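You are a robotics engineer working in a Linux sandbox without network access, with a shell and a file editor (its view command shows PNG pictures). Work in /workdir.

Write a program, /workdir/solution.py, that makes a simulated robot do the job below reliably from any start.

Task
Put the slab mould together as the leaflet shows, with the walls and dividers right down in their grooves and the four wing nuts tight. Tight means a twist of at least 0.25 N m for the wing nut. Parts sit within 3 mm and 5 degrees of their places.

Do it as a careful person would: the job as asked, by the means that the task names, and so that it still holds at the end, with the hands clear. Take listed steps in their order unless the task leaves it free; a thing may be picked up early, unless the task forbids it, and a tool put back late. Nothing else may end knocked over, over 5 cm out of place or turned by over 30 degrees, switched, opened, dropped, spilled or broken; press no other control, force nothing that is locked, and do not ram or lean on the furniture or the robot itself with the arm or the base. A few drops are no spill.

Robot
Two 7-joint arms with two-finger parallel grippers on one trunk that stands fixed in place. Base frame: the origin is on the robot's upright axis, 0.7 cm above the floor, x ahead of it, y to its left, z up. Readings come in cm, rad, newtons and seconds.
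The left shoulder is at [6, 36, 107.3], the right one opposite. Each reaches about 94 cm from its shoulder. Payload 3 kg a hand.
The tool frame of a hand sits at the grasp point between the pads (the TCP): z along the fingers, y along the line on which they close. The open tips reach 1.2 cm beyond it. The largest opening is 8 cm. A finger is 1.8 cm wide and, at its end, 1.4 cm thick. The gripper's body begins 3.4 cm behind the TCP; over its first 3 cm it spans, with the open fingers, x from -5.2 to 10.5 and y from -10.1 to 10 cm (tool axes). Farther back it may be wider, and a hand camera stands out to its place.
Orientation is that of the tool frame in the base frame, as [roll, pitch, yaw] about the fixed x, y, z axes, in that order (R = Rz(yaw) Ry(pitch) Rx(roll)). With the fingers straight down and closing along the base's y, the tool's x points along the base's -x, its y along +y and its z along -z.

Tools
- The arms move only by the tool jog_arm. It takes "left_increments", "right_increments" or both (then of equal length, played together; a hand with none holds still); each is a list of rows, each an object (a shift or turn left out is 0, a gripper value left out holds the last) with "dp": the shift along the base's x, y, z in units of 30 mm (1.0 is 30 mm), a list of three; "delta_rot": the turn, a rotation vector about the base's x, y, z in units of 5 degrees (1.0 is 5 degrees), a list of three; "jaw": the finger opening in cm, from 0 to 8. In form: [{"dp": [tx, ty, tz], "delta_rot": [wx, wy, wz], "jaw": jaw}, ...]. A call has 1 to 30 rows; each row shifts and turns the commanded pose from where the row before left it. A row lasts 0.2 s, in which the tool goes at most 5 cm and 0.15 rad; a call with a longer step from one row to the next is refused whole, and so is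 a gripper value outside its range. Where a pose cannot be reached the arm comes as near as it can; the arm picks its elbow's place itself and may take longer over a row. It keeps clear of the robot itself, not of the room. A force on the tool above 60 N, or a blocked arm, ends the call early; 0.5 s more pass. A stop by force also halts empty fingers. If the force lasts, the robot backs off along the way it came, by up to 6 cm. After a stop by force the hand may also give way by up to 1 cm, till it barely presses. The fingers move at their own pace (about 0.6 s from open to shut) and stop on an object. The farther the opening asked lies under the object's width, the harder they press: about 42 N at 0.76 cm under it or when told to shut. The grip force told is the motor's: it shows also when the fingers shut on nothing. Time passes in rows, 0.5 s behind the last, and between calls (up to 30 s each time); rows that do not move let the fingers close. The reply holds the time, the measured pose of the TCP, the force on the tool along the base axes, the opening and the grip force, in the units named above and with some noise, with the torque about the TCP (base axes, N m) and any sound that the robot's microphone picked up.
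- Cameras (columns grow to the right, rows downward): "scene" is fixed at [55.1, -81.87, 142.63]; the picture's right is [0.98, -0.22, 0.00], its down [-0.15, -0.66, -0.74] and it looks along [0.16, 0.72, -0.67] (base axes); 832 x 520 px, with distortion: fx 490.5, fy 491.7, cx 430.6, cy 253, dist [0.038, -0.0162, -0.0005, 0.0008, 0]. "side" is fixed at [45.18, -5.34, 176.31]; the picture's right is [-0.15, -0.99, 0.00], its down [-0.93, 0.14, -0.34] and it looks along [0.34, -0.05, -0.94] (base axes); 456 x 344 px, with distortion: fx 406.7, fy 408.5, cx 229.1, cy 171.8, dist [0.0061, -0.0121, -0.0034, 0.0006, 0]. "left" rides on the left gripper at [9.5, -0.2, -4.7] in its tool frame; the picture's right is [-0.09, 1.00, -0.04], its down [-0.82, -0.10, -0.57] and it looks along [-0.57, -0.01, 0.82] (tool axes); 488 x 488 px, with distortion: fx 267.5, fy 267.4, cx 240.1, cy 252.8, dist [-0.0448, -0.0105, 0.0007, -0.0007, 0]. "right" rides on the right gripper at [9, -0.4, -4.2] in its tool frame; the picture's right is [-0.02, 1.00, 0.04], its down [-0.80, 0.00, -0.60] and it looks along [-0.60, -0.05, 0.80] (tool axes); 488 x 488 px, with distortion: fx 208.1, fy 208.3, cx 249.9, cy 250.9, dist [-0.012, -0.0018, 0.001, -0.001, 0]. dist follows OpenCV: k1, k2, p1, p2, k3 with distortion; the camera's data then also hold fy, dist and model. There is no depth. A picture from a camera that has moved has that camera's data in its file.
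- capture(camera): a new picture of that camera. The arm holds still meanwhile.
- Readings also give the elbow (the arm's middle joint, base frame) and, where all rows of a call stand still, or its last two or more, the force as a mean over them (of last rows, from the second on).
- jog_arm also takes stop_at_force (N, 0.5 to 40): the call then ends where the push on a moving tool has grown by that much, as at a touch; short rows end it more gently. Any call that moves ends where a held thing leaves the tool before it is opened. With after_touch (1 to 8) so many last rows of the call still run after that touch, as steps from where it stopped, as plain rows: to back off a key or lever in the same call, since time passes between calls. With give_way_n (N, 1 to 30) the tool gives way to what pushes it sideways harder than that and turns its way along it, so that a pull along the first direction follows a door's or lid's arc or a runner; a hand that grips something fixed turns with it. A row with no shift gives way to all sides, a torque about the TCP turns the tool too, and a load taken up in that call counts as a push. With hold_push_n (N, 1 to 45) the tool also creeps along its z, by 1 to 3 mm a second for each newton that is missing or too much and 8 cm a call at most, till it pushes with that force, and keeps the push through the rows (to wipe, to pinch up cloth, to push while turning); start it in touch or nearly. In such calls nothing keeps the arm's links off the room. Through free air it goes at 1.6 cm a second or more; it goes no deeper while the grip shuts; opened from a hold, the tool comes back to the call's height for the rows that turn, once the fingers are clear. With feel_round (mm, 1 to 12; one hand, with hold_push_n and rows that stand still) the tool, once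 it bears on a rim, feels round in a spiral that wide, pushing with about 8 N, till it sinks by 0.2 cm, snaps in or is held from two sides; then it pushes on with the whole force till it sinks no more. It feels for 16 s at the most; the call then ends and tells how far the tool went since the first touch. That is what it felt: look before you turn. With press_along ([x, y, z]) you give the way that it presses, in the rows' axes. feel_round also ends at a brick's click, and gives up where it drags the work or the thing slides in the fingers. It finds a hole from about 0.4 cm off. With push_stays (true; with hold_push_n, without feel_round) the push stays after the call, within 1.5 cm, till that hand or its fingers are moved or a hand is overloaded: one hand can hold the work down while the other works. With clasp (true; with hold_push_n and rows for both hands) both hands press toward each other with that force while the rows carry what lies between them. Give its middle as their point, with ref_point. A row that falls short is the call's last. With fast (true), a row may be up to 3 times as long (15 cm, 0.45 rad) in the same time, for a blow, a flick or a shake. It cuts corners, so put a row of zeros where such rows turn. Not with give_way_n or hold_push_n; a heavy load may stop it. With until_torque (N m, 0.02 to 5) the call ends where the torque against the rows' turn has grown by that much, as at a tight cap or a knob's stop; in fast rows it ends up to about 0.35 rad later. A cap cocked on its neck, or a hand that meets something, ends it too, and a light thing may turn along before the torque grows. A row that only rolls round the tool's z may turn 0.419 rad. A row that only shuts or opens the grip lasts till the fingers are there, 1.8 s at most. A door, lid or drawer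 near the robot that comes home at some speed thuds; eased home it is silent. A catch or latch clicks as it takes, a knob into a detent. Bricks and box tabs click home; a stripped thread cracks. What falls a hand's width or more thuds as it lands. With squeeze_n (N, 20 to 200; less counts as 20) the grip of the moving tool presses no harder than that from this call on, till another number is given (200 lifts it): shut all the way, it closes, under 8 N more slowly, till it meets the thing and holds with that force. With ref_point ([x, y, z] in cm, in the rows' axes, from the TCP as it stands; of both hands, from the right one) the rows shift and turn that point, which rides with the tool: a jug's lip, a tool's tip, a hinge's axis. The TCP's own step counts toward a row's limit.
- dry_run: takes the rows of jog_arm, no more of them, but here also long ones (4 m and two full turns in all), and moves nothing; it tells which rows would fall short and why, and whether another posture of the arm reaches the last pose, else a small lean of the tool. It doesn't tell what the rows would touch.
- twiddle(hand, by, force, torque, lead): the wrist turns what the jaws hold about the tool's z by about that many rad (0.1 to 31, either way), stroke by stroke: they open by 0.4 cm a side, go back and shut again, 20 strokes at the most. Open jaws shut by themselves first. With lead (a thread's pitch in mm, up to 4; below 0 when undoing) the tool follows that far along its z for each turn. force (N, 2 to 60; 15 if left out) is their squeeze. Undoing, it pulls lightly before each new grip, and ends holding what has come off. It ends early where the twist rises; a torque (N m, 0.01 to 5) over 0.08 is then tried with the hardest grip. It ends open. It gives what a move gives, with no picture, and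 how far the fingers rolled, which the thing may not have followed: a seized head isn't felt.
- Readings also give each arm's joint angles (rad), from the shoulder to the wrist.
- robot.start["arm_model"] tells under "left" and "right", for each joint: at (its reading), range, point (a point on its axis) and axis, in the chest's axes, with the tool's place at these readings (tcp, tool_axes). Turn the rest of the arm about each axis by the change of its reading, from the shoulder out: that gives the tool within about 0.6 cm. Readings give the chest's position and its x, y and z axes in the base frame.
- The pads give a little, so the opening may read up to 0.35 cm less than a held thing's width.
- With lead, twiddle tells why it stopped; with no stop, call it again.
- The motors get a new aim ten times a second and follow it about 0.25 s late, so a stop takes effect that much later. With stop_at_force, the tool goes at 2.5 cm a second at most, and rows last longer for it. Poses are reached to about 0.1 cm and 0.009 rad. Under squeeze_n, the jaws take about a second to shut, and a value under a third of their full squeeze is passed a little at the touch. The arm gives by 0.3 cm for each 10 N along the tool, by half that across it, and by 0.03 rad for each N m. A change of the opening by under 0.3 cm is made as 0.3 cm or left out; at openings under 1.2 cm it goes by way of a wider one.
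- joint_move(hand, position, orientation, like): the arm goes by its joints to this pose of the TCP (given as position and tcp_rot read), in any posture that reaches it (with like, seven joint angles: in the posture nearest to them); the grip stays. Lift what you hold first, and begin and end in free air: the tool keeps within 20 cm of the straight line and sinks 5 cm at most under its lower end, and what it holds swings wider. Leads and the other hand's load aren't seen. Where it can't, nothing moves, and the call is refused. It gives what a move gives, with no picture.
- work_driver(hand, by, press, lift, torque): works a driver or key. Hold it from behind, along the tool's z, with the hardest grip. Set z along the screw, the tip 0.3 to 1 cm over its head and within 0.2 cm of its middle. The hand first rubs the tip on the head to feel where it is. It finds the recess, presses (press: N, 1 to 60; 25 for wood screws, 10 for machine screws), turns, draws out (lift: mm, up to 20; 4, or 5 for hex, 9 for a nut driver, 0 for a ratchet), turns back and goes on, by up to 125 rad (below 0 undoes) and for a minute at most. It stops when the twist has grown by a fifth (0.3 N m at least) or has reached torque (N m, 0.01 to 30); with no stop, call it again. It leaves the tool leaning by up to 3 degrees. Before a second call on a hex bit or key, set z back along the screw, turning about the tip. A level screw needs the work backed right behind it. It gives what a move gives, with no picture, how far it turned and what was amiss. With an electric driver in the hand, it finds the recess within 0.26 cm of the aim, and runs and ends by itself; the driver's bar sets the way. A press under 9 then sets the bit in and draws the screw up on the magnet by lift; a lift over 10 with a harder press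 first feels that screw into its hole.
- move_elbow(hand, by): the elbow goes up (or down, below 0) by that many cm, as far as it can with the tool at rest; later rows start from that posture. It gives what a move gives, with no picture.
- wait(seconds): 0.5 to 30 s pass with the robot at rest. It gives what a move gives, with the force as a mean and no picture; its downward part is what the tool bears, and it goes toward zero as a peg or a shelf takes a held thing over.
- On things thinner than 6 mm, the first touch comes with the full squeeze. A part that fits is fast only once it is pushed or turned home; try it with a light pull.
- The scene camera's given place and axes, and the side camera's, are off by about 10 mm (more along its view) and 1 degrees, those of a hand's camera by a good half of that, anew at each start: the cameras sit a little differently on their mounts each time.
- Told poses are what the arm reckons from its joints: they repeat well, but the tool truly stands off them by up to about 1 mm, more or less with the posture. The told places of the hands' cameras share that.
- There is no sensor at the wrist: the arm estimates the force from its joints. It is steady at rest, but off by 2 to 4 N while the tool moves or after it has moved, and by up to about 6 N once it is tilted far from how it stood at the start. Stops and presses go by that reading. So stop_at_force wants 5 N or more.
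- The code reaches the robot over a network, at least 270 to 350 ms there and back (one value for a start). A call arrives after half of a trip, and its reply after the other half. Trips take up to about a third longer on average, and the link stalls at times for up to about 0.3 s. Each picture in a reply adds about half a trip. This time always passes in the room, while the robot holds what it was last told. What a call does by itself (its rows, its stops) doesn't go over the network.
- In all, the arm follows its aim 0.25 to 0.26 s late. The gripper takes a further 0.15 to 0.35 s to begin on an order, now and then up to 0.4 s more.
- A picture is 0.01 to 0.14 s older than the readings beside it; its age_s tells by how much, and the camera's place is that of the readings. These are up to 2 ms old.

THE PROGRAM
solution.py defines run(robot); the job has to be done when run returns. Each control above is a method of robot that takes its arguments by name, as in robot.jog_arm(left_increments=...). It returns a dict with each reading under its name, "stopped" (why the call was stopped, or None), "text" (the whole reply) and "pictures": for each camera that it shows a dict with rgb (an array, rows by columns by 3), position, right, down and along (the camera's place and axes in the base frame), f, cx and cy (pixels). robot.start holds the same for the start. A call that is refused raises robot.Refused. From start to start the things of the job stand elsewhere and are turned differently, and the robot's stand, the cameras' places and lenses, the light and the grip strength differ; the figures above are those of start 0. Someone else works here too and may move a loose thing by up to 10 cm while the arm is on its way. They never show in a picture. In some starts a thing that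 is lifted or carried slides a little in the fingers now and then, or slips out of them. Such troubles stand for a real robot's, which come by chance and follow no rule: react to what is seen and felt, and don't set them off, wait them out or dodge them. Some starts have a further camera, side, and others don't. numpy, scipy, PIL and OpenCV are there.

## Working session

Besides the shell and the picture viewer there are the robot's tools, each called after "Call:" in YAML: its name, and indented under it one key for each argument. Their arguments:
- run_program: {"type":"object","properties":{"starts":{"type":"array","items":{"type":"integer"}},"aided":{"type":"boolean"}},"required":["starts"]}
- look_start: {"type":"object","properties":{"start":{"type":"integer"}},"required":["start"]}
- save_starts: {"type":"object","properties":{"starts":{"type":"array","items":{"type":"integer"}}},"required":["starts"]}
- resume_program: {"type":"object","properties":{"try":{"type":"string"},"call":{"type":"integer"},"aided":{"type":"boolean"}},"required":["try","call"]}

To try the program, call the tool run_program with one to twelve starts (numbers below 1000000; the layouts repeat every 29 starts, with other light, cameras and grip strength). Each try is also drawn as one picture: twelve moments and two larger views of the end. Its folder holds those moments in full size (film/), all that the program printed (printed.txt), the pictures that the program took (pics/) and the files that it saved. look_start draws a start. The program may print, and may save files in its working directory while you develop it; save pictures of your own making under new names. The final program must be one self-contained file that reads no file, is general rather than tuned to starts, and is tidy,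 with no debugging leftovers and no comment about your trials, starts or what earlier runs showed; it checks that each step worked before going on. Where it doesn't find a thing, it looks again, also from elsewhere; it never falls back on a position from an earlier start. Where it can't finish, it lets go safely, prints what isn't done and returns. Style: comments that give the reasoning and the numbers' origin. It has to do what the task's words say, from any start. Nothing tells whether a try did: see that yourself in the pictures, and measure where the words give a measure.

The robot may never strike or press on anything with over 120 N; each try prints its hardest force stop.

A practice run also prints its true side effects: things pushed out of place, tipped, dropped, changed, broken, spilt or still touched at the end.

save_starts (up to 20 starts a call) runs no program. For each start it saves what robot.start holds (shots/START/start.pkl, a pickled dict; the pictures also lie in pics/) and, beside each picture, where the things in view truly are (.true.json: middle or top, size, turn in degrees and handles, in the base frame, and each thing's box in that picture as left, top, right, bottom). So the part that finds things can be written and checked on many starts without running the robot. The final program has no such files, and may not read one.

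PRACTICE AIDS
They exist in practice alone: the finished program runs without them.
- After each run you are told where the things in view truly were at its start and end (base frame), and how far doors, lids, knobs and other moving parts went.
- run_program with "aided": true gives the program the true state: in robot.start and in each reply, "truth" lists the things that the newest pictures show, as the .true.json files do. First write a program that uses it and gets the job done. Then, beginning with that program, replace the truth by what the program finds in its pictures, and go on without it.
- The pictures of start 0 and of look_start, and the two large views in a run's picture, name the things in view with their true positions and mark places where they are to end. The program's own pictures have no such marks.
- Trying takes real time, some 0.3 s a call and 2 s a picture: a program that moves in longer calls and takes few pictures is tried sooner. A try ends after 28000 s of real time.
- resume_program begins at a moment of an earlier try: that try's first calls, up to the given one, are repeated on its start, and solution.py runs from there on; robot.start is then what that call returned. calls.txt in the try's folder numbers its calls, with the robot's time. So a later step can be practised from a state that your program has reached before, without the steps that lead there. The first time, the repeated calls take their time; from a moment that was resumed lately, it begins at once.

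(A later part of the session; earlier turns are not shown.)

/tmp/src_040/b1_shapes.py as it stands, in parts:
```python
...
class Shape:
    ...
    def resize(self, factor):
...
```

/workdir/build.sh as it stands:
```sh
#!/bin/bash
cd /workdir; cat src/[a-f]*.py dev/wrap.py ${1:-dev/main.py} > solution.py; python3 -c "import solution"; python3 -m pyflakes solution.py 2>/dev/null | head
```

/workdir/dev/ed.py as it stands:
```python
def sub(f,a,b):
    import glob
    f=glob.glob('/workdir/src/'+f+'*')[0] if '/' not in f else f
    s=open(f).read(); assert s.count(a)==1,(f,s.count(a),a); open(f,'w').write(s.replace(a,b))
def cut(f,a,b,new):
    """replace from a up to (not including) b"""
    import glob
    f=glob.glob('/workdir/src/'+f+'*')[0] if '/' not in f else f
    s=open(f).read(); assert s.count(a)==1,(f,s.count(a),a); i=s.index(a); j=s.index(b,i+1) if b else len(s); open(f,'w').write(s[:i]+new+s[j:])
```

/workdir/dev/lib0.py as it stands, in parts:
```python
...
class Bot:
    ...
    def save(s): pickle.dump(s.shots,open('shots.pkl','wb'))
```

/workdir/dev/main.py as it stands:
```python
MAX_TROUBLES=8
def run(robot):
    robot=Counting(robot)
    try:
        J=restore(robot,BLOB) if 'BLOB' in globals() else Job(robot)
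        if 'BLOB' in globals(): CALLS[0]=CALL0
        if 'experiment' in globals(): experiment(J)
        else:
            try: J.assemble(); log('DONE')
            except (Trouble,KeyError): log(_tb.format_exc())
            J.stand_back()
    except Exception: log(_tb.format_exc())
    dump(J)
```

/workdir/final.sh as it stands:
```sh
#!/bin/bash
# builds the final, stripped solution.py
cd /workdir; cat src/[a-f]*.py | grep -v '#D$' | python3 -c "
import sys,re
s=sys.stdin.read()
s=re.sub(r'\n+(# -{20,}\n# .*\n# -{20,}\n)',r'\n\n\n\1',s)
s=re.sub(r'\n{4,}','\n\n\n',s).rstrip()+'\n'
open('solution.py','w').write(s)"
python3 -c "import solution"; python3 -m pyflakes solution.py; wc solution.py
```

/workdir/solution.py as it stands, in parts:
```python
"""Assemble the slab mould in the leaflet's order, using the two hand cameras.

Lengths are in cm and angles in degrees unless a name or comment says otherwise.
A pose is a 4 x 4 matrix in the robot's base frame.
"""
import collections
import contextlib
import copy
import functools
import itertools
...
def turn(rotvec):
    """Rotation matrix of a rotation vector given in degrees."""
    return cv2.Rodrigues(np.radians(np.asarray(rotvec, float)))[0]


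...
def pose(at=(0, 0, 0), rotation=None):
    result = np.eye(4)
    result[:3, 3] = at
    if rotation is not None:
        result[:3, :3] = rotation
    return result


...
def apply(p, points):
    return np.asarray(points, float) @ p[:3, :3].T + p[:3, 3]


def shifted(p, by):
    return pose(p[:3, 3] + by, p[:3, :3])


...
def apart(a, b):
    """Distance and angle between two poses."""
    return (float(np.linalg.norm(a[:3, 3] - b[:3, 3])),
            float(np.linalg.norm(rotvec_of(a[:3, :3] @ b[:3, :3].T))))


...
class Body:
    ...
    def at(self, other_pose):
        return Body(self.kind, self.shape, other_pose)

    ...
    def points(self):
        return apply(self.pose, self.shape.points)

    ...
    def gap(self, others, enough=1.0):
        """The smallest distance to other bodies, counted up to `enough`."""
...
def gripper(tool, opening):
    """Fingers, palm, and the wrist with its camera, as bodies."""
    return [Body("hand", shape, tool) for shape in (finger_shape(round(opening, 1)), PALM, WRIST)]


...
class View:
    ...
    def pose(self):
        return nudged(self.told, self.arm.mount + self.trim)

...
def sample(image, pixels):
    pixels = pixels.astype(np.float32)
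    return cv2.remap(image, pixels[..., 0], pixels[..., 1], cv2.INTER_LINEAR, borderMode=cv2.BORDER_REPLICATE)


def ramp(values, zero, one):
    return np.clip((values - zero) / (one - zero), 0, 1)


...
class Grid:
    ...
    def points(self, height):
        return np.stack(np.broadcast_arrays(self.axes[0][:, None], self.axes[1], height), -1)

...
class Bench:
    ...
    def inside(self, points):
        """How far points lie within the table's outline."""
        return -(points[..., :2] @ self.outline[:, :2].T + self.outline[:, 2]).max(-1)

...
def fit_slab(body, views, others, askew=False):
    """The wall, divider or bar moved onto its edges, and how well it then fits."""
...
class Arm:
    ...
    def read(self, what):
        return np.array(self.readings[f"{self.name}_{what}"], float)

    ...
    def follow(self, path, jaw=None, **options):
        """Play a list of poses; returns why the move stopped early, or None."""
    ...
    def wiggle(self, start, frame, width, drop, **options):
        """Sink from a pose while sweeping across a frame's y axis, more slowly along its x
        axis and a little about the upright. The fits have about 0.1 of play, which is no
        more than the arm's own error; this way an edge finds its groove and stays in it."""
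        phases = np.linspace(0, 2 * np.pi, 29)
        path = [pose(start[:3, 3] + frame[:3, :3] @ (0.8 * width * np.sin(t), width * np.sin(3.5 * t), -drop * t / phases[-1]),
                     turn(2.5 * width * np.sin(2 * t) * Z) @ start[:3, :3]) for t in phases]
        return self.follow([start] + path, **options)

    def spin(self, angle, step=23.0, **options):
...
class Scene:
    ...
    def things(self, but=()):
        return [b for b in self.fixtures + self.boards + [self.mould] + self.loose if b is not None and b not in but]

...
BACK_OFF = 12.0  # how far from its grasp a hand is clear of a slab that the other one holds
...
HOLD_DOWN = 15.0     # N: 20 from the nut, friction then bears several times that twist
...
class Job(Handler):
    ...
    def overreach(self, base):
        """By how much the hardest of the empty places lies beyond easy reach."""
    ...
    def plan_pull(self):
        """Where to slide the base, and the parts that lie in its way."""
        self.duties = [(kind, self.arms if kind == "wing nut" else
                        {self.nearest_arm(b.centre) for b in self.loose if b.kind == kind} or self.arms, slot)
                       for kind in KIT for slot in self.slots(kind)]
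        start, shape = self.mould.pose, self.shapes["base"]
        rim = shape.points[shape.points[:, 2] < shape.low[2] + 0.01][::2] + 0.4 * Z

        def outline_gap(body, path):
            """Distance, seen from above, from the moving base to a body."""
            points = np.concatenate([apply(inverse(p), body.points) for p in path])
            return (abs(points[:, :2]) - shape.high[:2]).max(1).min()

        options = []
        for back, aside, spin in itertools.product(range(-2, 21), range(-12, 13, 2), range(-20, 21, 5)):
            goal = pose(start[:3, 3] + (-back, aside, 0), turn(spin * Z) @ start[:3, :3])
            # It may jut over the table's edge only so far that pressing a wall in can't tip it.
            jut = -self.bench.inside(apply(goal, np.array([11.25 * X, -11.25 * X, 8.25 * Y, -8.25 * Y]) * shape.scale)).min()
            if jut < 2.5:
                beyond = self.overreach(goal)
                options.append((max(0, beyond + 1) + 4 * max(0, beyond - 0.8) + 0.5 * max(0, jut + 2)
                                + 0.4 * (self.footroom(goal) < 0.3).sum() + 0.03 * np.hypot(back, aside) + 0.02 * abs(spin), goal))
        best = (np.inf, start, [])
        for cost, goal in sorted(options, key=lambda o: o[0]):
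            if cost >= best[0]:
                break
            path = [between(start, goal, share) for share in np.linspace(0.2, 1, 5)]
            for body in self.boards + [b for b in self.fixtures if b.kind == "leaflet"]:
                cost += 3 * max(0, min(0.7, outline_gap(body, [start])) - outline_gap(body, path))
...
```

```bash
cd /workdir && grep -v '#D$' src/b3_search.py
```

```text
# --------------------------------------------------------------------------
# Finding things
# --------------------------------------------------------------------------

TOPPLED = 115   # on its side a nut barely balances on its hub; a touch tips it this far, onto its wings
ARM_ERROR = (0.02, 0.02, 0.02, 0.05, 0.05, 0.05)   # of a told pose, between nearby postures
CAMERA_ERROR = (0.05, 0.05, 0.05, 0.12, 0.12, 0.12)   # with what calibration leaves of the mount's
CREDIBLE = 0.35   # the share of a slab's edges that chance alone hardly ever confirms
SLACK = 0.4       # supports are modelled this much low, so that what rests on them is clear of them
Fit = collections.namedtuple("Fit", "body share")
MATERIALS = {"long wall": "pale wood", "short wall": "pale wood", "white divider": "white",
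             "blue divider": "blue", "clamp bar": "dark wood", "wing nut": "brass"}


class Grid:
    """A level raster onto which pictures are laid. Only what lies at the raster's
    height falls on the same cells in every picture."""

    def __init__(self, middle, half, cell):
        self.cell = cell
        self.axes = [np.arange(m - h, m + h, cell) for m, h in zip(middle, np.broadcast_to(half, 2))]

    def points(self, height):
        return np.stack(np.broadcast_arrays(self.axes[0][:, None], self.axes[1], height), -1)

    def layers(self, views, material, height, bodies=(), steep=0.5):
        """Each view's likeness on the raster; NaN where it is hidden or seen too flat."""
        points = self.points(height)
        skip = max(1, round(0.75 / self.cell))
        sparse = points[skip // 2::skip, skip // 2::skip]
        layers = [np.full(points.shape[:2], np.nan, np.float32)]
        for view in views:
            seen = unit(view.pose[:3, 3] - sparse)[..., 2] > steep
            seen[seen] = view.sees(sparse[seen], bodies, 0.3)
            seen = np.pad(seen, (0, 1)).repeat(skip, 0).repeat(skip, 1)[:len(points), :points.shape[1]]
            if seen.any():
                window = ndimage.find_objects(seen.astype(int))[0]
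                layer = layers[0].copy()
                layer[window] = sample(view.likeness(material), view.project(points[window]))
                layers.append(np.where(seen, layer, np.nan))
        return np.array(layers)

    def agreed(self, layers, share, least=2):
        """The value that all but this share of the views reach; 0 where too few look."""
        count = np.isfinite(layers).sum(0)
        rank = np.rint(share * (count - 1)).astype(int).clip(0)
        return np.where(count >= least, np.take_along_axis(np.sort(layers, axis=0), rank[None], 0)[0], 0)

    def rectangles(self, image, length, width, flank, step=2):
        """Places where a rectangle stands out from all four flanks, best first,
        as (merit, x, y, yaw)."""
        rows, columns = np.nonzero(image > 0.2)
        if len(rows) * self.cell ** 2 < 0.3 * length * width:
            return []
        middle = np.array([rows.min() + rows.max(), columns.min() + columns.max()]) / 2
        half = int(np.hypot(np.ptp(rows), np.ptp(columns)) / 2 + 4 / self.cell)
        long, wide, band = (2 * int(size / self.cell / 2) + 1 for size in (length, 0.9 * width, flank))
        found = []
        for yaw in range(0, 180, step):
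            spin = turn(yaw * Z)[:2, :2]
            to_image = np.c_[spin, middle - spin @ (half, half)]
            turned = cv2.warpAffine(np.float32(image), to_image[::-1], (2 * half, 2 * half),
                                    flags=cv2.WARP_INVERSE_MAP | cv2.INTER_LINEAR)
            merit = cv2.blur(turned, (long, wide))
            for axis, size, kernel, weight in ((0, width, (long, band), 0.6), (1, length, (band, wide), 0.4)):
                outer, away = cv2.blur(turned, kernel), round((size + flank) / 2 / self.cell) + 1
                merit -= weight * np.maximum(np.roll(outer, away, axis), np.roll(outer, -away, axis))
            for row, column in np.argwhere((merit > 0.12) & (merit == cv2.dilate(merit, np.ones((wide + 4, long))))):
                at = to_image @ (column, row, 1) * self.cell + (self.axes[0][0], self.axes[1][0])
                found.append((float(merit[row, column]), *at, yaw))
        best = []
        for place in sorted(found, reverse=True):
            if len(best) < 5 and all(np.hypot(place[1] - b[1], place[2] - b[2]) > 1.2 for b in best):
                best.append(place)
        return best

    def lookup(self, image, points):
        index = [np.rint((points[..., k] - axis[0]) / self.cell).astype(int).clip(0, len(axis) - 1)
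                 for k, axis in enumerate(self.axes)]
        return image[tuple(index)]


def colour_share(body, views, others, unseen=0.0):
    """How well the body's upper faces show its material, in the worst stretch of its length."""
    upward = (body.shape.normals @ body.pose[2, :3]).max(1) > 0.6
    inset = (body.shape.points - 0.15 * body.shape.normals.sum(1))[upward]
    points = apply(body.pose, inset) + 0.1 * Z
    beside = np.outer((-0.2, 0, 0.2), unit(np.cross(Z, body.pose[:3, 0])))   # the doubt about its place
    stretches = int(body.shape.size[0] / 4) + 1
    stretch = ((inset[:, 0] / body.shape.size[0] + 0.5) * stretches).astype(int)
    hits, counts = np.zeros((2, stretches))
    for view in views:
        seen = view.sees(points, [b for b in others if b is not body], 0) & (unit(view.pose[:3, 3] - points)[:, 2] > 0.4)
        if seen.any():
            likeness = sample(view.likeness(MATERIALS[body.kind]), view.project(points[seen] + beside[:, None])).max(0)
            hits += np.bincount(stretch[seen], likeness > 0.25, stretches)
            counts += np.bincount(stretch[seen], minlength=stretches)
    return (hits / counts.clip(1))[counts > 6].min() if (counts > 6).mean() > 0.4 else unseen


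def find_floor(views, heights):
    """The base's white floor, roughly: a bright rectangle in a frame of red wood."""
    grid, found = Grid((75, 0), (35, 55), 0.75), []
    for height in heights:
        image = grid.agreed(grid.layers(views, "floor", height, steep=0.35), 0.5, least=1)
        found += [(*place, height) for place in grid.rectangles(image, 20.7, 14.8, 2.5, step=5)[:1]]
    merit, x, y, yaw, height = max(found, default=(0,) * 5)
    return pose((x, y, height), turn(yaw * Z)) if merit > 0.7 else None


def find_mould(mould, views, others):
    """The mould's rough pose after it was moved: where its rim and walls fall on wood
    and a band around it does not."""
    grid = Grid(mould.centre[:2], 35, 0.5)
    wood = grid.agreed(grid.layers(views, "dark wood", mould.centre[2], others, steep=0.25) - 0.5, 0.3, least=1)
    spots = Grid((0, 0), (17, 14), 0.7).points(0).reshape(-1, 3)
    beyond = (abs(spots[:, :2]) - mould.shape.high[:2]).max(1)
    spots, weights = spots[abs(beyond) < 2], -np.sign(beyond[abs(beyond) < 2])
    shifts = Grid((0, 0), 13, 0.5).points(0).reshape(-1, 3)
    found = []
    for spin in range(-30, 31, 3):
        turned = nudged(mould.pose, (0, 0, 0, 0, 0, spin))
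        merits = grid.lookup(wood, apply(turned, spots) + shifts[:, None]) @ weights
        found.append((merits.max(), shifted(turned, shifts[merits.argmax()])))
    return max(found, key=lambda f: f[0])[1]


def calibrate(views, rough):
    """Fit one camera's mount, and the floor's place and size, to the floor's outline.

    The mounts sit up to 1.5 cm and 1 degree off their told places, far more than
    the grooves forgive. The base lies flat, so its tilt is not left free.
    """
    floor = Body("floor", Shape(SOLIDS["floor"], 0.98, above=-0.05), rough)
    free, mount = {floor: (2, 2, 2, 0, 0, 5, 0.04)}, (0.5, 0.5, 0.8, 0.5, 0.5, 0.5)
    refine(free, views, [], mount, reaches=(40, 25, 15, 8, 5), dark=1.0)
    refine(free, views, [], mount, ARM_ERROR, reaches=(3, 2, 2))
    if edge_share(floor, views, []) < 0.85:
        raise Trouble("the pictures of the base do not agree")
    patch = apply(floor.pose, Grid((0, 0), (8, 5), 1.0).points(0).reshape(-1, 3))
    views[0].arm.white = np.median(np.concatenate(
        [sample(view.light, view.project(patch)[None])[0][view.sees(patch)] for view in views]), axis=0)
    for view in views:
        view.materials.clear()
    return floor


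def cut_darkness(body, views, others):
    """How much darker the pictures are in the body's grooves or slots than beside them."""
    at, beside = {"long wall": (11.25, 1.3), "short wall": (2.617, 0.9),
                  "white divider": (3.617, 0.9), "blue divider": (2.617, 0.9)}[body.kind]
    if "wall" in body.kind:
        spots = [(0.62, z) for z in (-1, 0.5, 2)] + [(0.36, z) for z in (-2.82, 2.82)] * 3
    else:
        way = 1 if body.kind == "white divider" else -1
        spots = [(y, way * z) for y in (-0.22, 0.22) for z in (0.5, 1.2, 1.9)] + [(0, way * 2.47)] * 3
    spots = np.array([(x, y, z) for x in (-at, at) for y, z in spots])
    points = apply(body.pose, (spots[:, None] + np.outer((0, -beside, beside), X)) * body.shape.scale)
    ratios = []
    for view in views:
        seen = view.sees(points.reshape(-1, 3), [body, *others], 0).reshape(-1, 3).all(1)
        if seen.any():
            colours = np.log(sample(view.light, view.project(points[seen])) + 0.01)
            # A slot goes right through and may show something brighter behind it.
            steps = colours[:, 1:] - colours[:, :1]
            ratios += list((steps.mean(2) if "wall" in body.kind else abs(steps).max(2)).min(1))
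    return sum(ratios) / (len(ratios) + 3)


def right_way_round(body, views, others):
    """Choose among the poses with the same outline: a wall's grooves may be on the other
    face, a divider's slots in the other edge. Walls and bars are the same either way up."""
    def flipped(axis):
        return body.at(body.pose @ pose(rotation=turn(180 * axis)))

    if "divider" not in body.kind and body.pose[2, 2] < 0:
        body = flipped(Y)
    if body.kind == "clamp bar":
        return body
    # Where the slots are hidden, a divider is more likely upright than on its head.
    return max(body, flipped(Z if "wall" in body.kind else X), key=lambda b: cut_darkness(b, views, others) + 0.1 * b.pose[2, 2])


def prism(kind, outline, low, high, spacing=2.0):
    """An upright body over the convex hull of an outline."""
    outline = np.asarray(outline, float)
    corners = [(*corner, z) for corner in outline[ConvexHull(outline).vertices] for z in (low, high)]
    return Body(kind, Shape([corners], spacing=spacing), pose())


class Board(Body):
    """A board with its rack. Its shape has slack, so that what rests on it is clear of it."""

    def __init__(self, sizes, scale, at):
        super().__init__("board", Shape(board_solids(*sizes, slack=SLACK), scale), at)
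        self.true_shape = Shape(board_solids(*sizes), scale)

    def track(self, views, others):
        """It lies loose and gets nudged: move it onto its edges. Returns how well it fits."""
        fits = []
        for shift, handicap in ((0.05, 0.0), (1.0, 0.05), (2.0, 0.1)):
            body = Body(self.kind, self.true_shape, self.pose)
            hunt(body, views, others, (shift, shift, 0, 0, 0, 2 * shift))
            refine({body: (0.3, 0.3, 0, 0, 0, 1)}, views, others)
            fits.append(Fit(body, edge_share(body, views, others) - handicap))
        body, share = max(fits, key=lambda fit: fit.share)
        if share > 0.25:
            self.pose = body.pose
        return share


class Bench:
    """The table: its height and outline, the room's wall, the leaflet and the boards."""

    def __init__(self, views, base):
        self.height, self.scale = base.corners[:, 2].min(), base.shape.scale
        self.middle = np.array([*base.centre[:2], self.height])
        self.grid = Grid((80, 0), (40, 85), 0.5)
        cells, bare = self.grid.points(self.height), self.shows("table", views, 0.8) > 0.5
        labels, _ = ndimage.label(ndimage.binary_opening(bare, iterations=3))
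        top = cells[(labels > 0) & (np.bincount(labels.ravel())[labels] > 400)][:, :2]
        if not len(top):
            raise Trouble("the table is not in view")
        self.outline = ConvexHull(top).equations
        # Its axes are those along which most of the top lies right at the front and left edges.
        def along_edges(axes):
            reach = top @ axes[:2, :2] * (-1, 1)
            return (reach > reach.max(0) - 1.5).sum()

        self.axes = max((turn(yaw * Z) for yaw in np.arange(-15, 15.1, 0.5)), key=along_edges)
        # The table stands in a corner: a wall of the room rises at its left end.
        left = (top @ self.axes[:2, 1]).max()
        self.room = Body("room", Shape([box(400, (left - 1, left + 50), 400)], spacing=500), pose(rotation=self.axes))
        corners = cv2.boxPoints(cv2.minAreaRect(np.float32(top)))
        self.fixtures = [self.room, prism("table", corners, self.height - 3, self.height - SLACK, 500)]
        # The leaflet is the one broad white thing behind the base; it stands about 30 high.
        depth, aside, _ = np.moveaxis((cells - base.centre) @ self.axes, 2, 0)
        behind = (depth > ((base.corners - base.centre) @ self.axes[:, 0]).max()) & (abs(aside) < 30)
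        behind &= ~bare & (self.inside(cells) > 0)
        paper = ndimage.binary_dilation(behind & (self.shows("white", views, 0.5) > 0.3), iterations=10, mask=behind)
        labels, count = ndimage.label(ndimage.binary_opening(paper, iterations=3))
        if count:
            foot = cells[labels == np.bincount(labels[labels > 0]).argmax()][:, :2]
            self.fixtures.append(prism("leaflet", foot, self.height, self.height + 30))

    def shows(self, material, views, share):
        return self.grid.agreed(self.grid.layers(views, material, self.height, steep=0.3), share, least=1)

    def inside(self, points):
        """How far points lie within the table's outline."""
        return -(points[..., :2] @ self.outline[:, :2].T + self.outline[:, 2]).max(-1)

    def boards(self, views, mould):
        """The boards: the broad things besides mould and leaflet that cover the table."""
        cells = self.grid.points(self.height + 0.5)
        covered = self.grid.agreed(1 - self.grid.layers(views, "table", self.height + BOARD), 0.2) > 0.5
        covered &= self.inside(cells) > 0
        for body in self.fixtures + [mould]:
            covered[covered] = body.outside(cells[covered]) > 0.7
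        labels, count = ndimage.label(ndimage.binary_opening(covered, np.ones((9, 9))))
        outlines = [np.float32(cells[labels == k + 1][:, :2]) for k in range(count)]
        return [self.fit_board(outline, views, mould) for outline in outlines if len(outline) > 800]

    def fit_board(self, outline, views, mould):
        """The board that best suits a covered patch, or else a plain block over the patch."""
        middle, size, yaw = cv2.minAreaRect(outline)
        yaw += 90 * (size[0] > size[1])
        boards = [Board(sizes, self.scale, pose((*middle, self.height), turn((yaw + half) * Z)))
                  for sizes, half in itertools.product(BOARDS, (0, 180))]
        shares = [board.track(views, [mould]) for board in boards]
        if max(shares) <= 0.25:
            return prism("board", outline, self.height - 1, self.height + BOARD - SLACK, 0.5)
        return boards[np.argmax(shares)]


def unexplained(grid, views, material, support, height, others, bench):
    """Where nearly all views show the material at this height over a support,
    within the table and where no known thing stands."""
    layers = grid.layers(views, material, support + height - 0.1, others, steep=0.6)
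    if material in ("white", "blue"):   # a divider's top is under two cells wide: allow a cell's error
        layers = layers * 0 + ndimage.maximum_filter(np.nan_to_num(layers), (1, 3, 3))
    image = grid.agreed(layers, 0.15)
    feet = grid.points(support + 0.2)[image > 0.05]
    image[image > 0.05] *= np.all([bench.inside(feet) > 0] + [b.outside(feet) > 0.1 for b in others], axis=0)
    return image


def fit_slab(body, views, others, askew=False):
    """The wall, divider or bar moved onto its edges, and how well it then fits."""
    body = body.at(body.pose)
    hunt(body, views, others, (1, 0.5, 0.5, 8, 2, 2) if askew else (1, 0.25, 0.25, 0, 0, 1))
    refine({body: (0.3, 0.3, 0.3, 3 * askew, askew, 2)}, views, others, reaches=(3, 2, 2))
    colour = colour_share(body, views, others)
    # What has fallen may have nudged the thing that it leans on, and the mould's fits have no play to speak of.
    clear = all(b.outside(body.points).min() > (-0.4 if askew or b.kind == "base" else -0.15)
                and b.outside([body.centre])[0] > 0.05 for b in others if b.kind != "board")
    # The leaflet's lower edge looks like a white divider that leans there.
    clear &= all(b.outside(body.points).max() > 5 for b in others if b.kind == "leaflet")
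    share = edge_share(body, views, others, [b for b in others if b.kind == "base"])
    return Fit(body, share * colour * (colour > 0.5 and clear))


def find_standing(thing, views, others, bench, grid, supports):
    """The best fit for a standing wall, divider or bar that is not among `others`.

    Its upper face is searched at the height it would have on each support; the edges
    then confirm and refine what was found.
    """
    places, (length, width, height) = [], thing.shape.size
    for support in supports:
        image = unexplained(grid, views, MATERIALS[thing.kind], support, height, others, bench)
        places += [(merit, pose((x, y, support + height / 2), turn(yaw * Z)))
                   for merit, x, y, yaw in grid.rectangles(image, length, width, 0.7)]
    best, best_merit = Fit(None, 0.0), 0.0
    for merit, place in sorted(places, key=lambda p: -p[0]):
        if merit * 0.9 > best_merit:
            fit = fit_slab(thing.at(place), views, others)
            if fit.share > CREDIBLE and merit * fit.share > best_merit:
                best, best_merit = fit, merit * fit.share
    return best


class Strokes:
    """The straight edges in several pictures. Each spans a plane through its camera."""

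    def __init__(self, views, material, others):
        rays, strengths = zip(*(view.strokes(material, others) for view in views))
        owners = np.repeat(np.eye(len(views)), list(map(len, rays)), axis=0)
        self.eyes = owners @ [view.pose[:3, 3] for view in views]
        self.weights = np.float32(owners * np.concatenate(strengths)[:, None])
        self.rays = np.concatenate(rays)
        first, last = self.rays.swapaxes(0, 1)
        self.normals, self.aheads, self.asides = unit(np.cross(first, last)), unit(first + last), unit(last - first)
        self.halves = np.linalg.norm(last - first, axis=1) / np.linalg.norm(first + last, axis=1)

    def cover(self, lines, within):
        """How well each line in space, given by its ends, coincides with each stroke."""
        off, ahead, aside = (np.float32(lines @ axes.T - (self.eyes * axes).sum(1))
                             for axes in (self.normals, self.aheads, self.asides))
        places = aside / ahead.clip(1)
        overlap = np.ptp(places.clip(-self.halves, self.halves), axis=1)
        return overlap ** 2 / (np.ptp(places, axis=1) + 1e-6) / (2 * self.halves) * ramp(abs(off).max(1), 2 * within, within)

    def votes(self, lines, within):
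        """How many views confirm each line."""
        return np.concatenate([(self.cover(some, within) @ self.weights).clip(0, 1).sum(1)
                               for some in np.array_split(lines, len(lines) // 500 + 1)])

    def lines(self, wanted):
        """Lines in space where the planes of two strokes cross and further views agree,
        the most distinct first."""
        reach = (self.eyes * self.normals).sum(1) - self.eyes @ self.normals.T
        depths = reach[:, None] / (self.rays @ self.normals.T + 1e-9)
        i, j = np.nonzero(((depths > 8) & (depths < 50)).all(1) & (abs(self.normals @ self.normals.T) < 0.97))
        lines = self.eyes[i, None] + depths[i, :, j, None] * self.rays[i]
        keep = wanted(lines)
        lines, i, j = lines[keep], i[keep], j[keep]
        merits = (self.votes(lines, 0.1) - 1.8) * np.linalg.norm(lines[:, 1] - lines[:, 0], axis=1)
        while merits.max(initial=0) > 0:
            best = merits.argmax()
            yield lines[best]
            spent = self.cover(lines[best, None], 0.1)[0] > 0.3
            merits[spent[i] | spent[j]] = merits[best] = 0


def fallen_poses(thing, views, others, bench):
    """Likely poses for a slab that lies or leans anyhow: one of its long edges is laid on
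    a line that nothing known explains, and it is rolled till the others lie on strokes too."""
    strokes, (length, thickness, height) = Strokes(views, MATERIALS[thing.kind], others), thing.shape.size
    corners = np.array(box(length, thickness, height))
    edges = np.array([(a, b) for a, b in itertools.combinations(corners, 2)
                      if (a != b).sum() == 1 and np.linalg.norm(a - b) > 0.9 * height])
    weights = np.linalg.norm(edges[:, 1] - edges[:, 0], axis=1) ** 0.5

    def room(points):
        gaps = [b.outside(points.reshape(-1, 3)) - SLACK * (b.kind in ("table", "board")) for b in others]
        return np.min(gaps, axis=0).reshape(points.shape[:-1])

    def unknown(lines):
        sizes, heights = np.linalg.norm(lines[:, 1] - lines[:, 0], axis=1), lines[..., 2] - bench.height
        keep = (sizes > length / 4) & (sizes < length + 1) & (abs(heights - 7) < 7).all(1) & (bench.inside(lines).max(1) > 1.5)
        gaps = room(np.linspace(*lines[keep].swapaxes(0, 1), 4))
        keep[keep] = (gaps.mean(0) > 0.22) & (gaps.min(0) > -0.3)
        return keep

    places, chosen = [], []
    for start, end in itertools.islice(strokes.lines(unknown), 8):
        frame, play = pose((start + end) / 2, turn(swing(X, end - start))), (length - np.linalg.norm(end - start)) / 2
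        tries = [frame @ pose(shift * X, turn(roll * X)) @ pose(corner * (0, 1, 1)) for roll in range(0, 360, 6)
                 for shift in np.linspace(-play, play, 2 * int(play / 1.5 + 0.7) + 1) for corner in corners[:2]]
        gaps = room(np.array([apply(place, corners * (0.8, 0, 0.8)) for place in tries])).min(1)
        tries = list(itertools.compress(tries, gaps > -0.3))
        lines = np.reshape([apply(place, edges) for place in tries], (-1, 2, 3))
        places += zip(strokes.votes(lines, 0.15).reshape(-1, len(edges)) @ weights, tries)
    for _, place in sorted(places, key=lambda p: -p[0]):
        if len(chosen) < 12 and all(np.linalg.norm((place - other)[:3, 3]) > 0.8 for other in chosen):
            chosen.append(place)
    return chosen


def find_nut(thing, views, others, bench, grid, supports):
    """The most distinct nut that is not among `others`, or None."""
    spots = []
    for support in supports:
        image = ndimage.gaussian_filter(unexplained(grid, views, "brass", support, 0.9, others, bench), 0.6 / grid.cell)
        peaks = (image > 0.15) & (image == ndimage.maximum_filter(image, round(3 / grid.cell)))
        spots += zip(image[peaks], grid.points(support + 0.8)[peaks])
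    for _, spot in sorted(spots, key=lambda s: -s[0])[:6]:
        nut, merit = fit_nut(thing, spot, views, others)
        if merit > 0.5 and all(b.outside(apply(nut.pose, [-0.6 * Z])) > 0.3 for b in others):
            return nut
    return None


def fit_nut(thing, spot, views, others):
    """The nut near a spot, and how well it fits. Glints make edges on brass unreliable, so
    the pose is the one that stays within the brass of all views and fills it all round."""
    around = spot + np.array(box(2.0, 2.0, (0, 0.8)))
    compass = np.array(rod(0, 0, 2, (0,)))[:, :2]
    outlines, screens = [], [b for b in others if b.kind != "board"]
    for view in views:
        if unit(view.pose[:3, 3] - spot)[2] > 0.4 and view.sees(around, screens).all():
            brass, middle = view.likeness("brass") > 0.5, view.project(spot)
            per_cm = np.linalg.norm(view.project(spot + view.pose[:3, 0]) - middle)
            depth = ndimage.distance_transform_edt(brass) - ndimage.distance_transform_edt(~brass) + 0.5 - brass
            labels, pixels = ndimage.label(brass)[0][brass], np.argwhere(brass)[:, ::-1]
            distances = np.linalg.norm(pixels - middle, axis=1) / per_cm
            blob = np.isin(labels, labels[distances < 1.2])
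            # A patch that runs into other brass or wood tells nothing of the nut's extent.
            extent = (pixels[blob] @ compass.T).max(0) if blob.any() and distances[blob].max() < 3 else -np.inf
            outlines.append((per_cm, view, np.float32(ndimage.gaussian_filter(depth, 0.7) / per_cm), extent))
    if len(outlines) < 2:
        return thing, -1.0
    outlines = sorted(outlines, key=lambda o: -o[0])[:6]

    def rotations(states):
        """A state is x, y, z, yaw, the tip about the wings' line and the roll about the bore."""
        return Rotation.from_euler("ZXZ", states[:, 3:], degrees=True).as_matrix()

    def merits(states):
        points = np.einsum("sij,pj->spi", rotations(states), thing.shape.corners) + states[:, None, :3]
        misfit = 0
        for per_cm, view, depth, extent in outlines:
            pixels = view.project(points)
            for weight, lack in ((1, 0.15 - sample(depth, pixels)), (0.5, (extent - (pixels @ compass.T).max(1)) / per_cm)):
                misfit += weight * np.log1p((lack.clip(0) / 0.2) ** 2).mean(1)
        return 1 - misfit / len(outlines)

    random, results = np.random.default_rng(0), []
    for tip, roll in ((0, 0), (90, 12), (TOPPLED, 4)):
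        states = np.array([(*spot, yaw, tip, 0) for yaw in range(0, 360, 10)])
        for width in (1, 0.6, 0.4, 0.25, 0.15, 0.1, 0.05):
            jumps = random.normal(size=(600, 6)) * (0.3, 0.3, 0.4, 15, 0, roll) * width
            states = np.vstack([states, states[random.integers(len(states), size=600)] + jumps])
            states = states[np.argsort(-merits(states))[:15]]
        results.append((merits(states[:1])[0], pose(states[0, :3], rotations(states[:1])[0])))
    merit, place = max(results, key=lambda r: r[0])
    return thing.at(place), merit
```

```bash
cd /workdir && (sed -n 140,210p src/d_scene.py; sed -n 254,330p src/d_scene.py) | grep -v '#D$'
```

```text
    def look_at(self, arm, sights):
        """Pictures for (target, yaw, dip, distance) sights, each from as near that
        pose as the arm safely gets; one that it can't get near is left out."""
        views = []
        for sight in sights:
            wanted = arm.watching(*sight)
            home = unit((self.rest(arm)[:3, 3] * (1.3, 0.6, 1) - wanted[:3, 3]) * (1, 1, 0.5))
            for tool in (shifted(wanted, back * home) for back in range(16)):
                if arm.reaches(tool, 1.5, 22) and self.clearance(arm, tool, 8) >= 2 and self.way(arm, arm.pose, tool, 8):
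                    with contextlib.suppress(Trouble):
                        self.travel(arm, tool, 8)
                        views.append(arm.look())
                    break
        return views

    def find_base(self):
        """Find the base and, on its floor, the kit's size and both cameras' true mounts."""
        left, right = self.arms
        hands = left.shoulder[2] - 8
        views = {left: [], right: []}
        self.park(right)
        for asides in ((18, 2), (28, 10, -6)):
            views[left] += self.look_at(left, [((75, y, hands - 26), 0, 62, 36) for y in asides])
            rough = find_floor(views[left], np.arange(hands - 38, hands - 12, 2.0))
            if rough is not None:
                break
        else:
            raise Trouble("the base was not found")
        # Until the parts are known, keep above the studs, the highest thing of the kit.
        self.fixtures = [Body("ceiling", Shape([box(200, 200, (-9, STUD_TOP))], spacing=500), rough)]
        floors = []
        for arm in self.arms:
            # The mount shows only against changes of the hand's yaw, lean and distance.
            sights = [(rough[:3, 3], arm.side * yaw, dip, distance) for yaw, dip, distance in
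                      ((40, 55, 25), (0, 33, 27), (-30, 60, 20), (-40, 88, 25), (-90, 40, 25), (-140, 65, 27))]
            views[arm] += self.look_at(arm, sights)
            floors.append(calibrate(views[arm], floors[0].pose if floors else rough))
            self.park(arm)
        scale = np.mean([floor.shape.scale for floor in floors])
        self.shapes = {kind: Shape(SOLIDS[kind], scale, 0.25 if kind == "wing nut" else 0.5) for kind in SIZES}
        self.mould = Body("base", self.shapes["base"], between(floors[0].pose, floors[1].pose, 0.5))
        return views[left] + views[right]

    def sweep(self, arm, asides):
        """Pictures of one half of the table, from its front and from over its middle."""
        front, across = self.bench.axes[:, 0], self.bench.axes[:, 1] * arm.side
        spots = [self.bench.middle + aside * across for aside in asides]
        views = self.look_at(arm, [(spot - 12 * front, 0, 72, 31) for spot in spots]
                             + [(spot + 2 * front, 180, 85, 26) for spot in spots[::-1]])
        self.park(arm)
        return views

    def survey(self):
        views = self.find_base()
        self.bench = Bench(views, self.mould)
        self.fixtures, self.room = self.fixtures + self.bench.fixtures, self.bench.room
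        swept = [view for arm in self.arms for view in self.sweep(arm, (17, 28, 39))]
        self.bench = Bench(views + swept, self.mould)
        self.fixtures, self.room = self.bench.fixtures, self.bench.room
        self.boards = self.bench.boards(swept, self.mould)
        self.update(swept)
        if self.missing():
            self.search_table()
        self.surveyed = True

    def slots(self, kind):
        """The places for this kind of part that are still empty, in the mould's frame."""
        places = next(places for name, places, _ in STEPS if name == kind)
        slots = [pose(np.multiply(place[:3], self.shapes[kind].scale), turn(place[3] * Z)) for place in places]
        return [slot for slot in slots if all(apart(slot, b.pose)[0] > 0.1 for b in self.placed)]


    def track_boards(self, boards, views):
        return [board.track(views, [self.mould] + self.loose) if isinstance(board, Board) else 0 for board in boards]

    def search_table(self):
        """Look the whole table over again."""
        views = [view for arm in self.arms for view in self.sweep(arm, (5, 17, 29, 41))]
        self.locate_mould(views)
        if min(self.track_boards(self.boards, views), default=0) < 0.4:
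            self.boards = self.bench.boards(views, self.mould)
        for part in self.loose:
            if part.kind != "wing nut":   # what fell may have knocked it
                self.refit(part, views)
        self.update(views)

    def footroom(self, base):
        """How far within the table's edge each foot stands, with the base at this pose."""
        return self.bench.inside(apply(base, FEET * self.shapes["base"].scale))

    def locate_mould(self, views, others=()):
        """The mould stands loose on the table, so it is measured anew whenever it matters."""
        others, fits, last = self.loose + list(others), [], self.mould.pose
        # Where a foot has gone over the table's edge, the base dips by a degree or two.
        tilt = 0.3 * (self.footroom(last).min() < 1)
        if not tilt:
            last = shifted(last, (self.bench.height - self.mould.shape.low[2] - last[2, 3]) * Z)
        doubt = (0.3, 0.3, 0.05, tilt, tilt, 1)
        # Its parallel edges can be taken for one another, so a larger shift has to prove itself.
        for shift, handicap, wide in ((0.08, 0.0, False), (0.5, 0.05, False), (0.5, 0.1, True)):
            if not wide or max(share for share, _ in fits) < 0.55:
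                mould = self.mould.at(find_mould(self.mould.at(last), views, others) if wide else last)
                hunt(mould, views, others, (shift, shift, shift * tilt, 8 * shift * tilt, 8 * shift * tilt, 4 * shift))
                refine({mould: doubt}, views, others, reaches=(4, 3, 2))
                fits.append((edge_share(mould, views, others) - handicap, mould))
        mould = max(fits, key=lambda f: f[0])[1]
        refine({mould: doubt}, views, others, trim=ARM_ERROR, reaches=(3, 2))
        if edge_share(mould, views, others) < 0.4:
            raise Trouble("the mould is not where it was")
        self.mould.pose = mould.pose

    def on_bar(self, part):
        return part.kind == "wing nut" and part.centre[2] > self.mould.centre[2] + WALL_TOP

    def inspect(self, arm, part):
        """Look at a loose part from near by, and forget it if it is not there."""
        if self.on_bar(part):   # brass is hard to tell from wood; the hand that set it there knows better
            return
        yaw = wrapped(2 * heading(part.pose[:3, 0])) / 2
        if part.kind == "wing nut":
            sights = [(part.centre, arm.side * way, dip, 18) for way, dip in ((30, 60), (-30, 85), (-100, 60))]
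        else:
            distance = 12 + 0.45 * part.shape.size[0]
            sights = [(part.centre, yaw + arm.side * way, dip, distance) for way, dip in ((0, 62), (-90, 92), (-90, 66))]
        views = self.look_at(arm, sights)
        if len(views) > 1 and part.corners[:, 2].max() < self.bench.height + 4:   # the fingers will go down to the boards
            self.track_boards([board for board in self.boards if part.gap([board], 4) < 4], views)
        if len(views) > 1 and part.kind != "wing nut" and not self.refit(part, views):
            self.loose.remove(part)
        self.update(views)
        if len(views) > 1 and part.kind == "wing nut" and part in self.loose:
            found, merit = fit_nut(part, part.centre, views, self.things(but=[part]))
            part.pose = found.pose if merit > 0.5 else part.pose

    def add_to_mould(self, kind, slot):
        self.placed.append(Body(kind, self.shapes[kind], slot))
        self.reshape_mould()
        return self.placed[-1]

    def take_from_mould(self, part):
        self.placed.remove(part)
        self.reshape_mould()

    def reshape_mould(self):
        solids = [apply(b.pose, corners) for b in self.placed for corners in b.shape.solids]
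        self.mould.shape = Shape(self.shapes["base"].solids + solids)
```

```bash
cd /workdir; awk 'length>122 {print FILENAME": "$0}' src/*.py | grep -v '#D$' | cut -c5-; ls shots | wc -l; python3 - <<'EOF'
from PIL import Image
import glob
f=sorted(glob.glob('runs/04[06]_*/pics/000_side.png'))
print(len(f))
if not f: f=sorted(glob.glob('shots/*/pics/*side.png')); print(len(f))
f=f[:12]
W=Image.new('RGB',(3*456,4*170))
for k,p in enumerate(f):
    im=Image.open(p).convert('RGB'); im=im.resize((456,int(456*im.size[1]/im.size[0])))
    W.paste(im.crop((0,0,456,170)),(456*(k%3),170*(k//3)))
W.save('/tmp/leaf.png')
EOF
```

```text
b3_search.py:     return max(body, flipped(Z if "wall" in body.kind else X), key=lambda b: cut_darkness(b, views, others) + 0.1 * b.pose[2, 2])
b3_search.py:         return overlap ** 2 / (np.ptp(places, axis=1) + 1e-6) / (2 * self.halves) * ramp(abs(off).max(1), 2 * within, within)
b3_search.py:         keep = (sizes > length / 4) & (sizes < length + 1) & (abs(heights - 7) < 7).all(1) & (bench.inside(lines).max(1) > 1.5)
b3_search.py:             for weight, lack in ((1, 0.15 - sample(depth, pixels)), (0.5, (extent - (pixels @ compass.T).max(1)) / per_cm)):
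c_arm.py:             if abs(postures[-1] - postures[-2]).max() > 0.6 or np.any(np.prod(self.model["range"].T - postures[-1], axis=0) > -0.3):
c_arm.py:         path = [pose(start[:3, 3] + frame[:3, :3] @ (0.8 * width * np.sin(t), width * np.sin(3.5 * t), -drop * t / phases[-1]),
c_arm.py:         return shifted(tool, target - distance * (turn(yaw * Z) @ turn(dip * Y))[:, 0] - apply(tool, self.camera.told[:3, 3]))
e_handling.py:             if cost < best.cost and way * grasp[0, 0] > 0 and all(b.gap(holding, gap) >= gap for b in gripper(grasp, opening)):
e_handling.py:             tools = {plan.arm: [meeting @ plan.grasp @ pose(-back * Z) for back in (0, BACK_OFF)] for plan in (first, second)}
f_job.py:             jut = -self.bench.inside(apply(goal, np.array([11.25 * X, -11.25 * X, 8.25 * Y, -8.25 * Y]) * shape.scale)).min()
f_job.py:                                 + 0.4 * (self.footroom(goal) < 0.3).sum() + 0.03 * np.hypot(back, aside) + 0.02 * abs(spin), goal))
f_job.py:             cost += sum(0.03 * max(0, 5 - outline_gap(b, [goal]).clip(0)) ** 2 for b in self.loose if b.kind == "wing nut")
f_job.py:         solids = [apply(slot, corners) for kind in KIT for slot in self.slots(kind) for corners in self.shapes[kind].solids]
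f_job.py:         if apart(self.mould.pose, goal)[0] < 2.5 and self.overreach(self.mould.pose) < max(0.5, self.overreach(goal) + 0.5):
f_job.py:         views = self.look_at(arm, [(self.mould.centre + 3 * Z, along + way, dip, 25) for way, dip in ((0, 60), (40, 85), (-40, 85))])
f_job.py:             found, share = max((fit_slab(wall.at(seat @ pose(-top, turn(lean * X)) @ pose(top)), views, self.things(), lean != 0)
f_job.py:             return [plan._replace(cost=plan.cost + 0.7 * min([twin.cost if twin else 30 for (other, j), twin in table.items()
f_job.py:             return [(0, self.mould.pose @ slot @ pose(1.2 * Z, turn(yaw * Z))) for slot in slots for yaw in (0, 90, 180, 270)]
f_job.py:         holder.slide(shifted(holder.aim, -0.06 * X), 0.008, hold_push_n=HOLD_DOWN, press_along=[0, 0, -1], push_stays=True)
40
24
```

View /tmp/leaf.png

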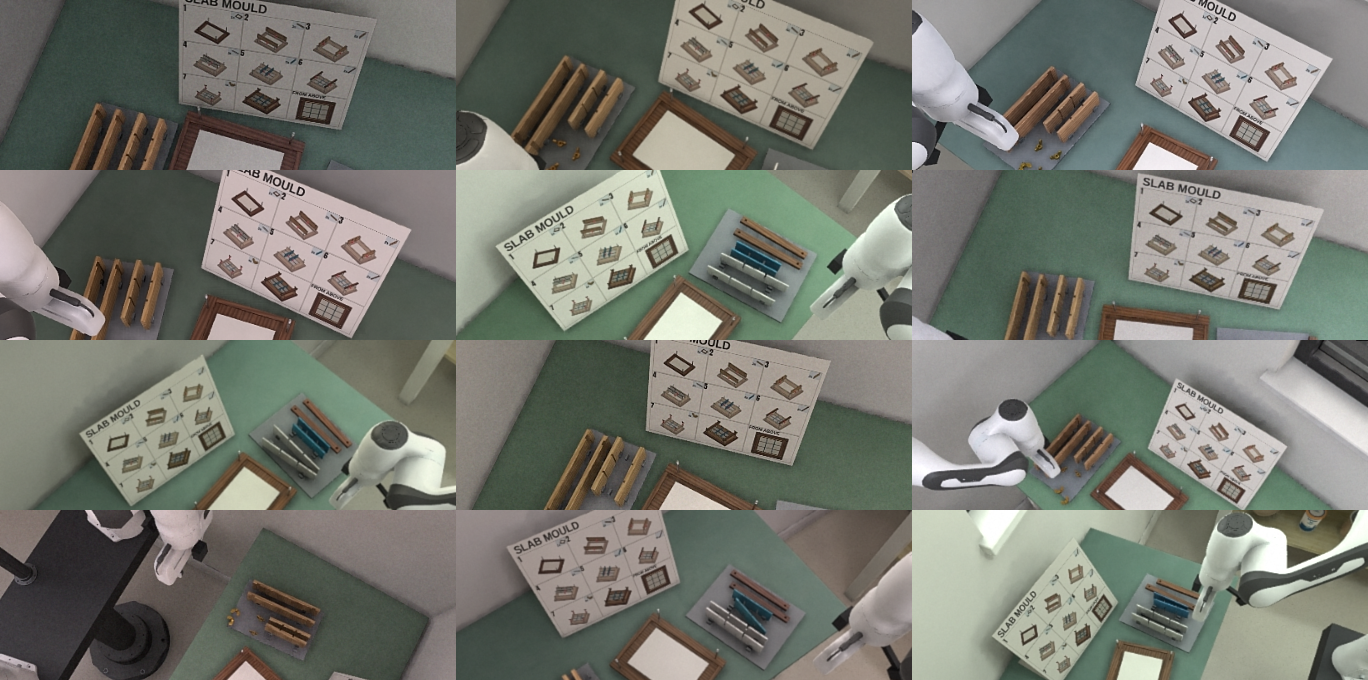

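```bash
cd /workdir && cp -r src /tmp/src_050 && cat > /tmp/e.py <<'EOF'
exec(open('dev/ed.py').read())
sub('f_','''        rim = shape.points[shape.points[:, 2] < shape.low[2] + 0.01][::2] + 0.4 * Z
''','''        walls = np.array([11.25 * X, -11.25 * X, 8.25 * Y, -8.25 * Y]) * shape.scale
''')
sub('f_','''apply(goal, np.array([11.25 * X, -11.25 * X, 8.25 * Y, -8.25 * Y]) * shape.scale)).min()''','''apply(goal, walls)).min()''')
sub('f_','''                beyond = self.overreach(goal)
''','''                beyond, effort = self.overreach(goal), 0.03 * np.hypot(back, aside) + 0.02 * abs(spin)
''')
sub('f_','''.sum() + 0.03 * np.hypot(back, aside) + 0.02 * abs(spin), goal))''','''.sum() + effort, goal))''')
sub('f_','''.clip(0)) ** 2 for b in self.loose if b.kind == "wing nut")''','''.clip(0)) ** 2
                        for b in self.loose if b.kind == "wing nut")''')
sub('f_','''for slot in self.slots(kind) for corners in self.shapes[kind].solids]''','''for slot in self.slots(kind)
                  for corners in self.shapes[kind].solids]''')
sub('f_','''        if apart(self.mould.pose, goal)[0] < 2.5 and self.overreach(self.mould.pose) < max(0.5, self.overreach(goal) + 0.5):''',
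'''        if (apart(self.mould.pose, goal)[0] < 2.5
                and self.overreach(self.mould.pose) < max(0.5, self.overreach(goal) + 0.5)):''')
sub('f_','''along + way, dip, 25) for way, dip in ((0, 60)''','''along + way, dip, 25)
                                   for way, dip in ((0, 60)''')
sub('f_','''            found, share = max((fit_slab(wall.at(seat @ pose(-top, turn(lean * X)) @ pose(top)), views, self.things(), lean != 0)
                                for lean in (0, -10, 10)), key=lambda fit: fit.share)
''','''            fits = [fit_slab(wall.at(seat @ pose(-top, turn(lean * X)) @ pose(top)), views, self.things(), lean != 0)
                    for lean in (0, -10, 10)]
            found, share = max(fits, key=lambda fit: fit.share)
''')
sub('f_','''            return [plan._replace(cost=plan.cost + 0.7 * min([twin.cost if twin else 30 for (other, j), twin in table.items()
                                                              if other is not part and j != k], default=0))
                    for (part, k), plan in table.items() if plan]
''','''            for (part, k), plan in table.items():
                twins = [twin.cost if twin else 30 for (other, j), twin in table.items() if other is not part and j != k]
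                if plan:
                    yield plan._replace(cost=plan.cost + 0.7 * min(twins, default=0))
''')
sub('f_','''turn(yaw * Z))) for slot in slots for yaw in (0, 90, 180, 270)]''','''turn(yaw * Z)))
                    for slot in slots for yaw in (0, 90, 180, 270)]''')
sub('f_','''0.008, hold_push_n=HOLD_DOWN, press_along''','''0.008,
                     hold_push_n=HOLD_DOWN, press_along''')
sub('b3','''else X), key=lambda b: cut_darkness''','''else X),
               key=lambda b: cut_darkness''')
sub('b3','''        return overlap ** 2 / (np.ptp(places, axis=1) + 1e-6) / (2 * self.halves) * ramp(abs(off).max(1), 2 * within, within)''',
'''        in_plane = ramp(abs(off).max(1), 2 * within, within)
        return in_plane * overlap ** 2 / (np.ptp(places, axis=1) + 1e-6) / (2 * self.halves)''')
sub('b3',''' & (abs(heights - 7) < 7).all(1) & (bench.inside(lines).max(1) > 1.5)''','''
        keep &= (abs(heights - 7) < 7).all(1) & (bench.inside(lines).max(1) > 1.5)''')
sub('b3','''            for weight, lack in ((1, 0.15 - sample(depth, pixels)), (0.5, (extent - (pixels @ compass.T).max(1)) / per_cm)):''',
'''            jutting, unfilled = 0.15 - sample(depth, pixels), (extent - (pixels @ compass.T).max(1)) / per_cm
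            for weight, lack in ((1, jutting), (0.5, unfilled)):''')
sub('c_','''            if abs(postures[-1] - postures[-2]).max() > 0.6 or np.any(np.prod(self.model["range"].T - postures[-1], axis=0) > -0.3):''',
'''            near_stop = np.any(np.prod(self.model["range"].T - postures[-1], axis=0) > -0.3)
            if near_stop or abs(postures[-1] - postures[-2]).max() > 0.6:''')
sub('c_','''        phases = np.linspace(0, 2 * np.pi, 29)
        path = [pose(start[:3, 3] + frame[:3, :3] @ (0.8 * width * np.sin(t), width * np.sin(3.5 * t), -drop * t / phases[-1]),
                     turn(2.5 * width * np.sin(2 * t) * Z) @ start[:3, :3]) for t in phases]
        return self.follow([start] + path, **options)
''','''        path = [start]
        for t in np.linspace(0, 2 * np.pi, 29):
            shift = frame[:3, :3] @ (0.8 * width * np.sin(t), width * np.sin(3.5 * t), -drop * t / (2 * np.pi))
            path.append(pose(start[:3, 3] + shift, turn(2.5 * width * np.sin(2 * t) * Z) @ start[:3, :3]))
        return self.follow(path, **options)
''')
sub('c_','''        return shifted(tool, target - distance * (turn(yaw * Z) @ turn(dip * Y))[:, 0] - apply(tool, self.camera.told[:3, 3]))''',
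'''        eye = target - distance * (turn(yaw * Z) @ turn(dip * Y))[:, 0]
        return shifted(tool, eye - apply(tool, self.camera.told[:3, 3]))''')
sub('e_','''            if cost < best.cost and way * grasp[0, 0] > 0 and all(b.gap(holding, gap) >= gap for b in gripper(grasp, opening)):''',
'''            if (cost < best.cost and way * grasp[0, 0] > 0
                    and all(b.gap(holding, gap) >= gap for b in gripper(grasp, opening))):''')
sub('e_','''for back in (0, BACK_OFF)] for plan in (first, second)}''','''for back in (0, BACK_OFF)]
                     for plan in (first, second)}''')
sub('a_','''"""Assemble the slab mould in the leaflet's order, using the two hand cameras.

''','''"""Assemble the slab mould in the leaflet's order, using the two hand cameras.

The cameras are calibrated on the base, and every part is found by fitting its shape
to their pictures. The base is slid within reach. One hand then sets each wall, divider
and bar in while the other watches. Last, the wing nuts are threaded on, and each is
tightened while the other hand holds the mould down. Every step is checked by sight or
touch; a part that has slipped, fallen or been moved is searched for and taken again.

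''')
EOF
python3 /tmp/e.py && ./build.sh && cat dev/smoke.py | head -30 && OMP_NUM_THREADS=1 python3 dev/smoke.py | tail -1; sed -i 's/python3 -m pyflakes solution.py; //' final.sh; ./final.sh; awk 'length>122' solution.py | wc -l; grep -n "plans()" solution.py
```

```text
import sys,pickle,os; sys.path.insert(0,'/workdir'); os.chdir('/tmp'); import solution as S
class R:
    start=pickle.load(open('/workdir/shots/1/start.pkl','rb'))
    class Refused(Exception): pass
    def jog_arm(s,**k): raise SystemExit('smoke ok')
S.run(R()); print('SMOKE FAILED',S.LOG)
  2686  18163 145109 solution.py
0
2326:        def plans():
2340:        plan = min(plans(), key=lambda p: p.cost, default=None)
2357:            plan = min((p for p in plans() if p.part is part), key=lambda p: p.cost, default=None)smoke ok
```

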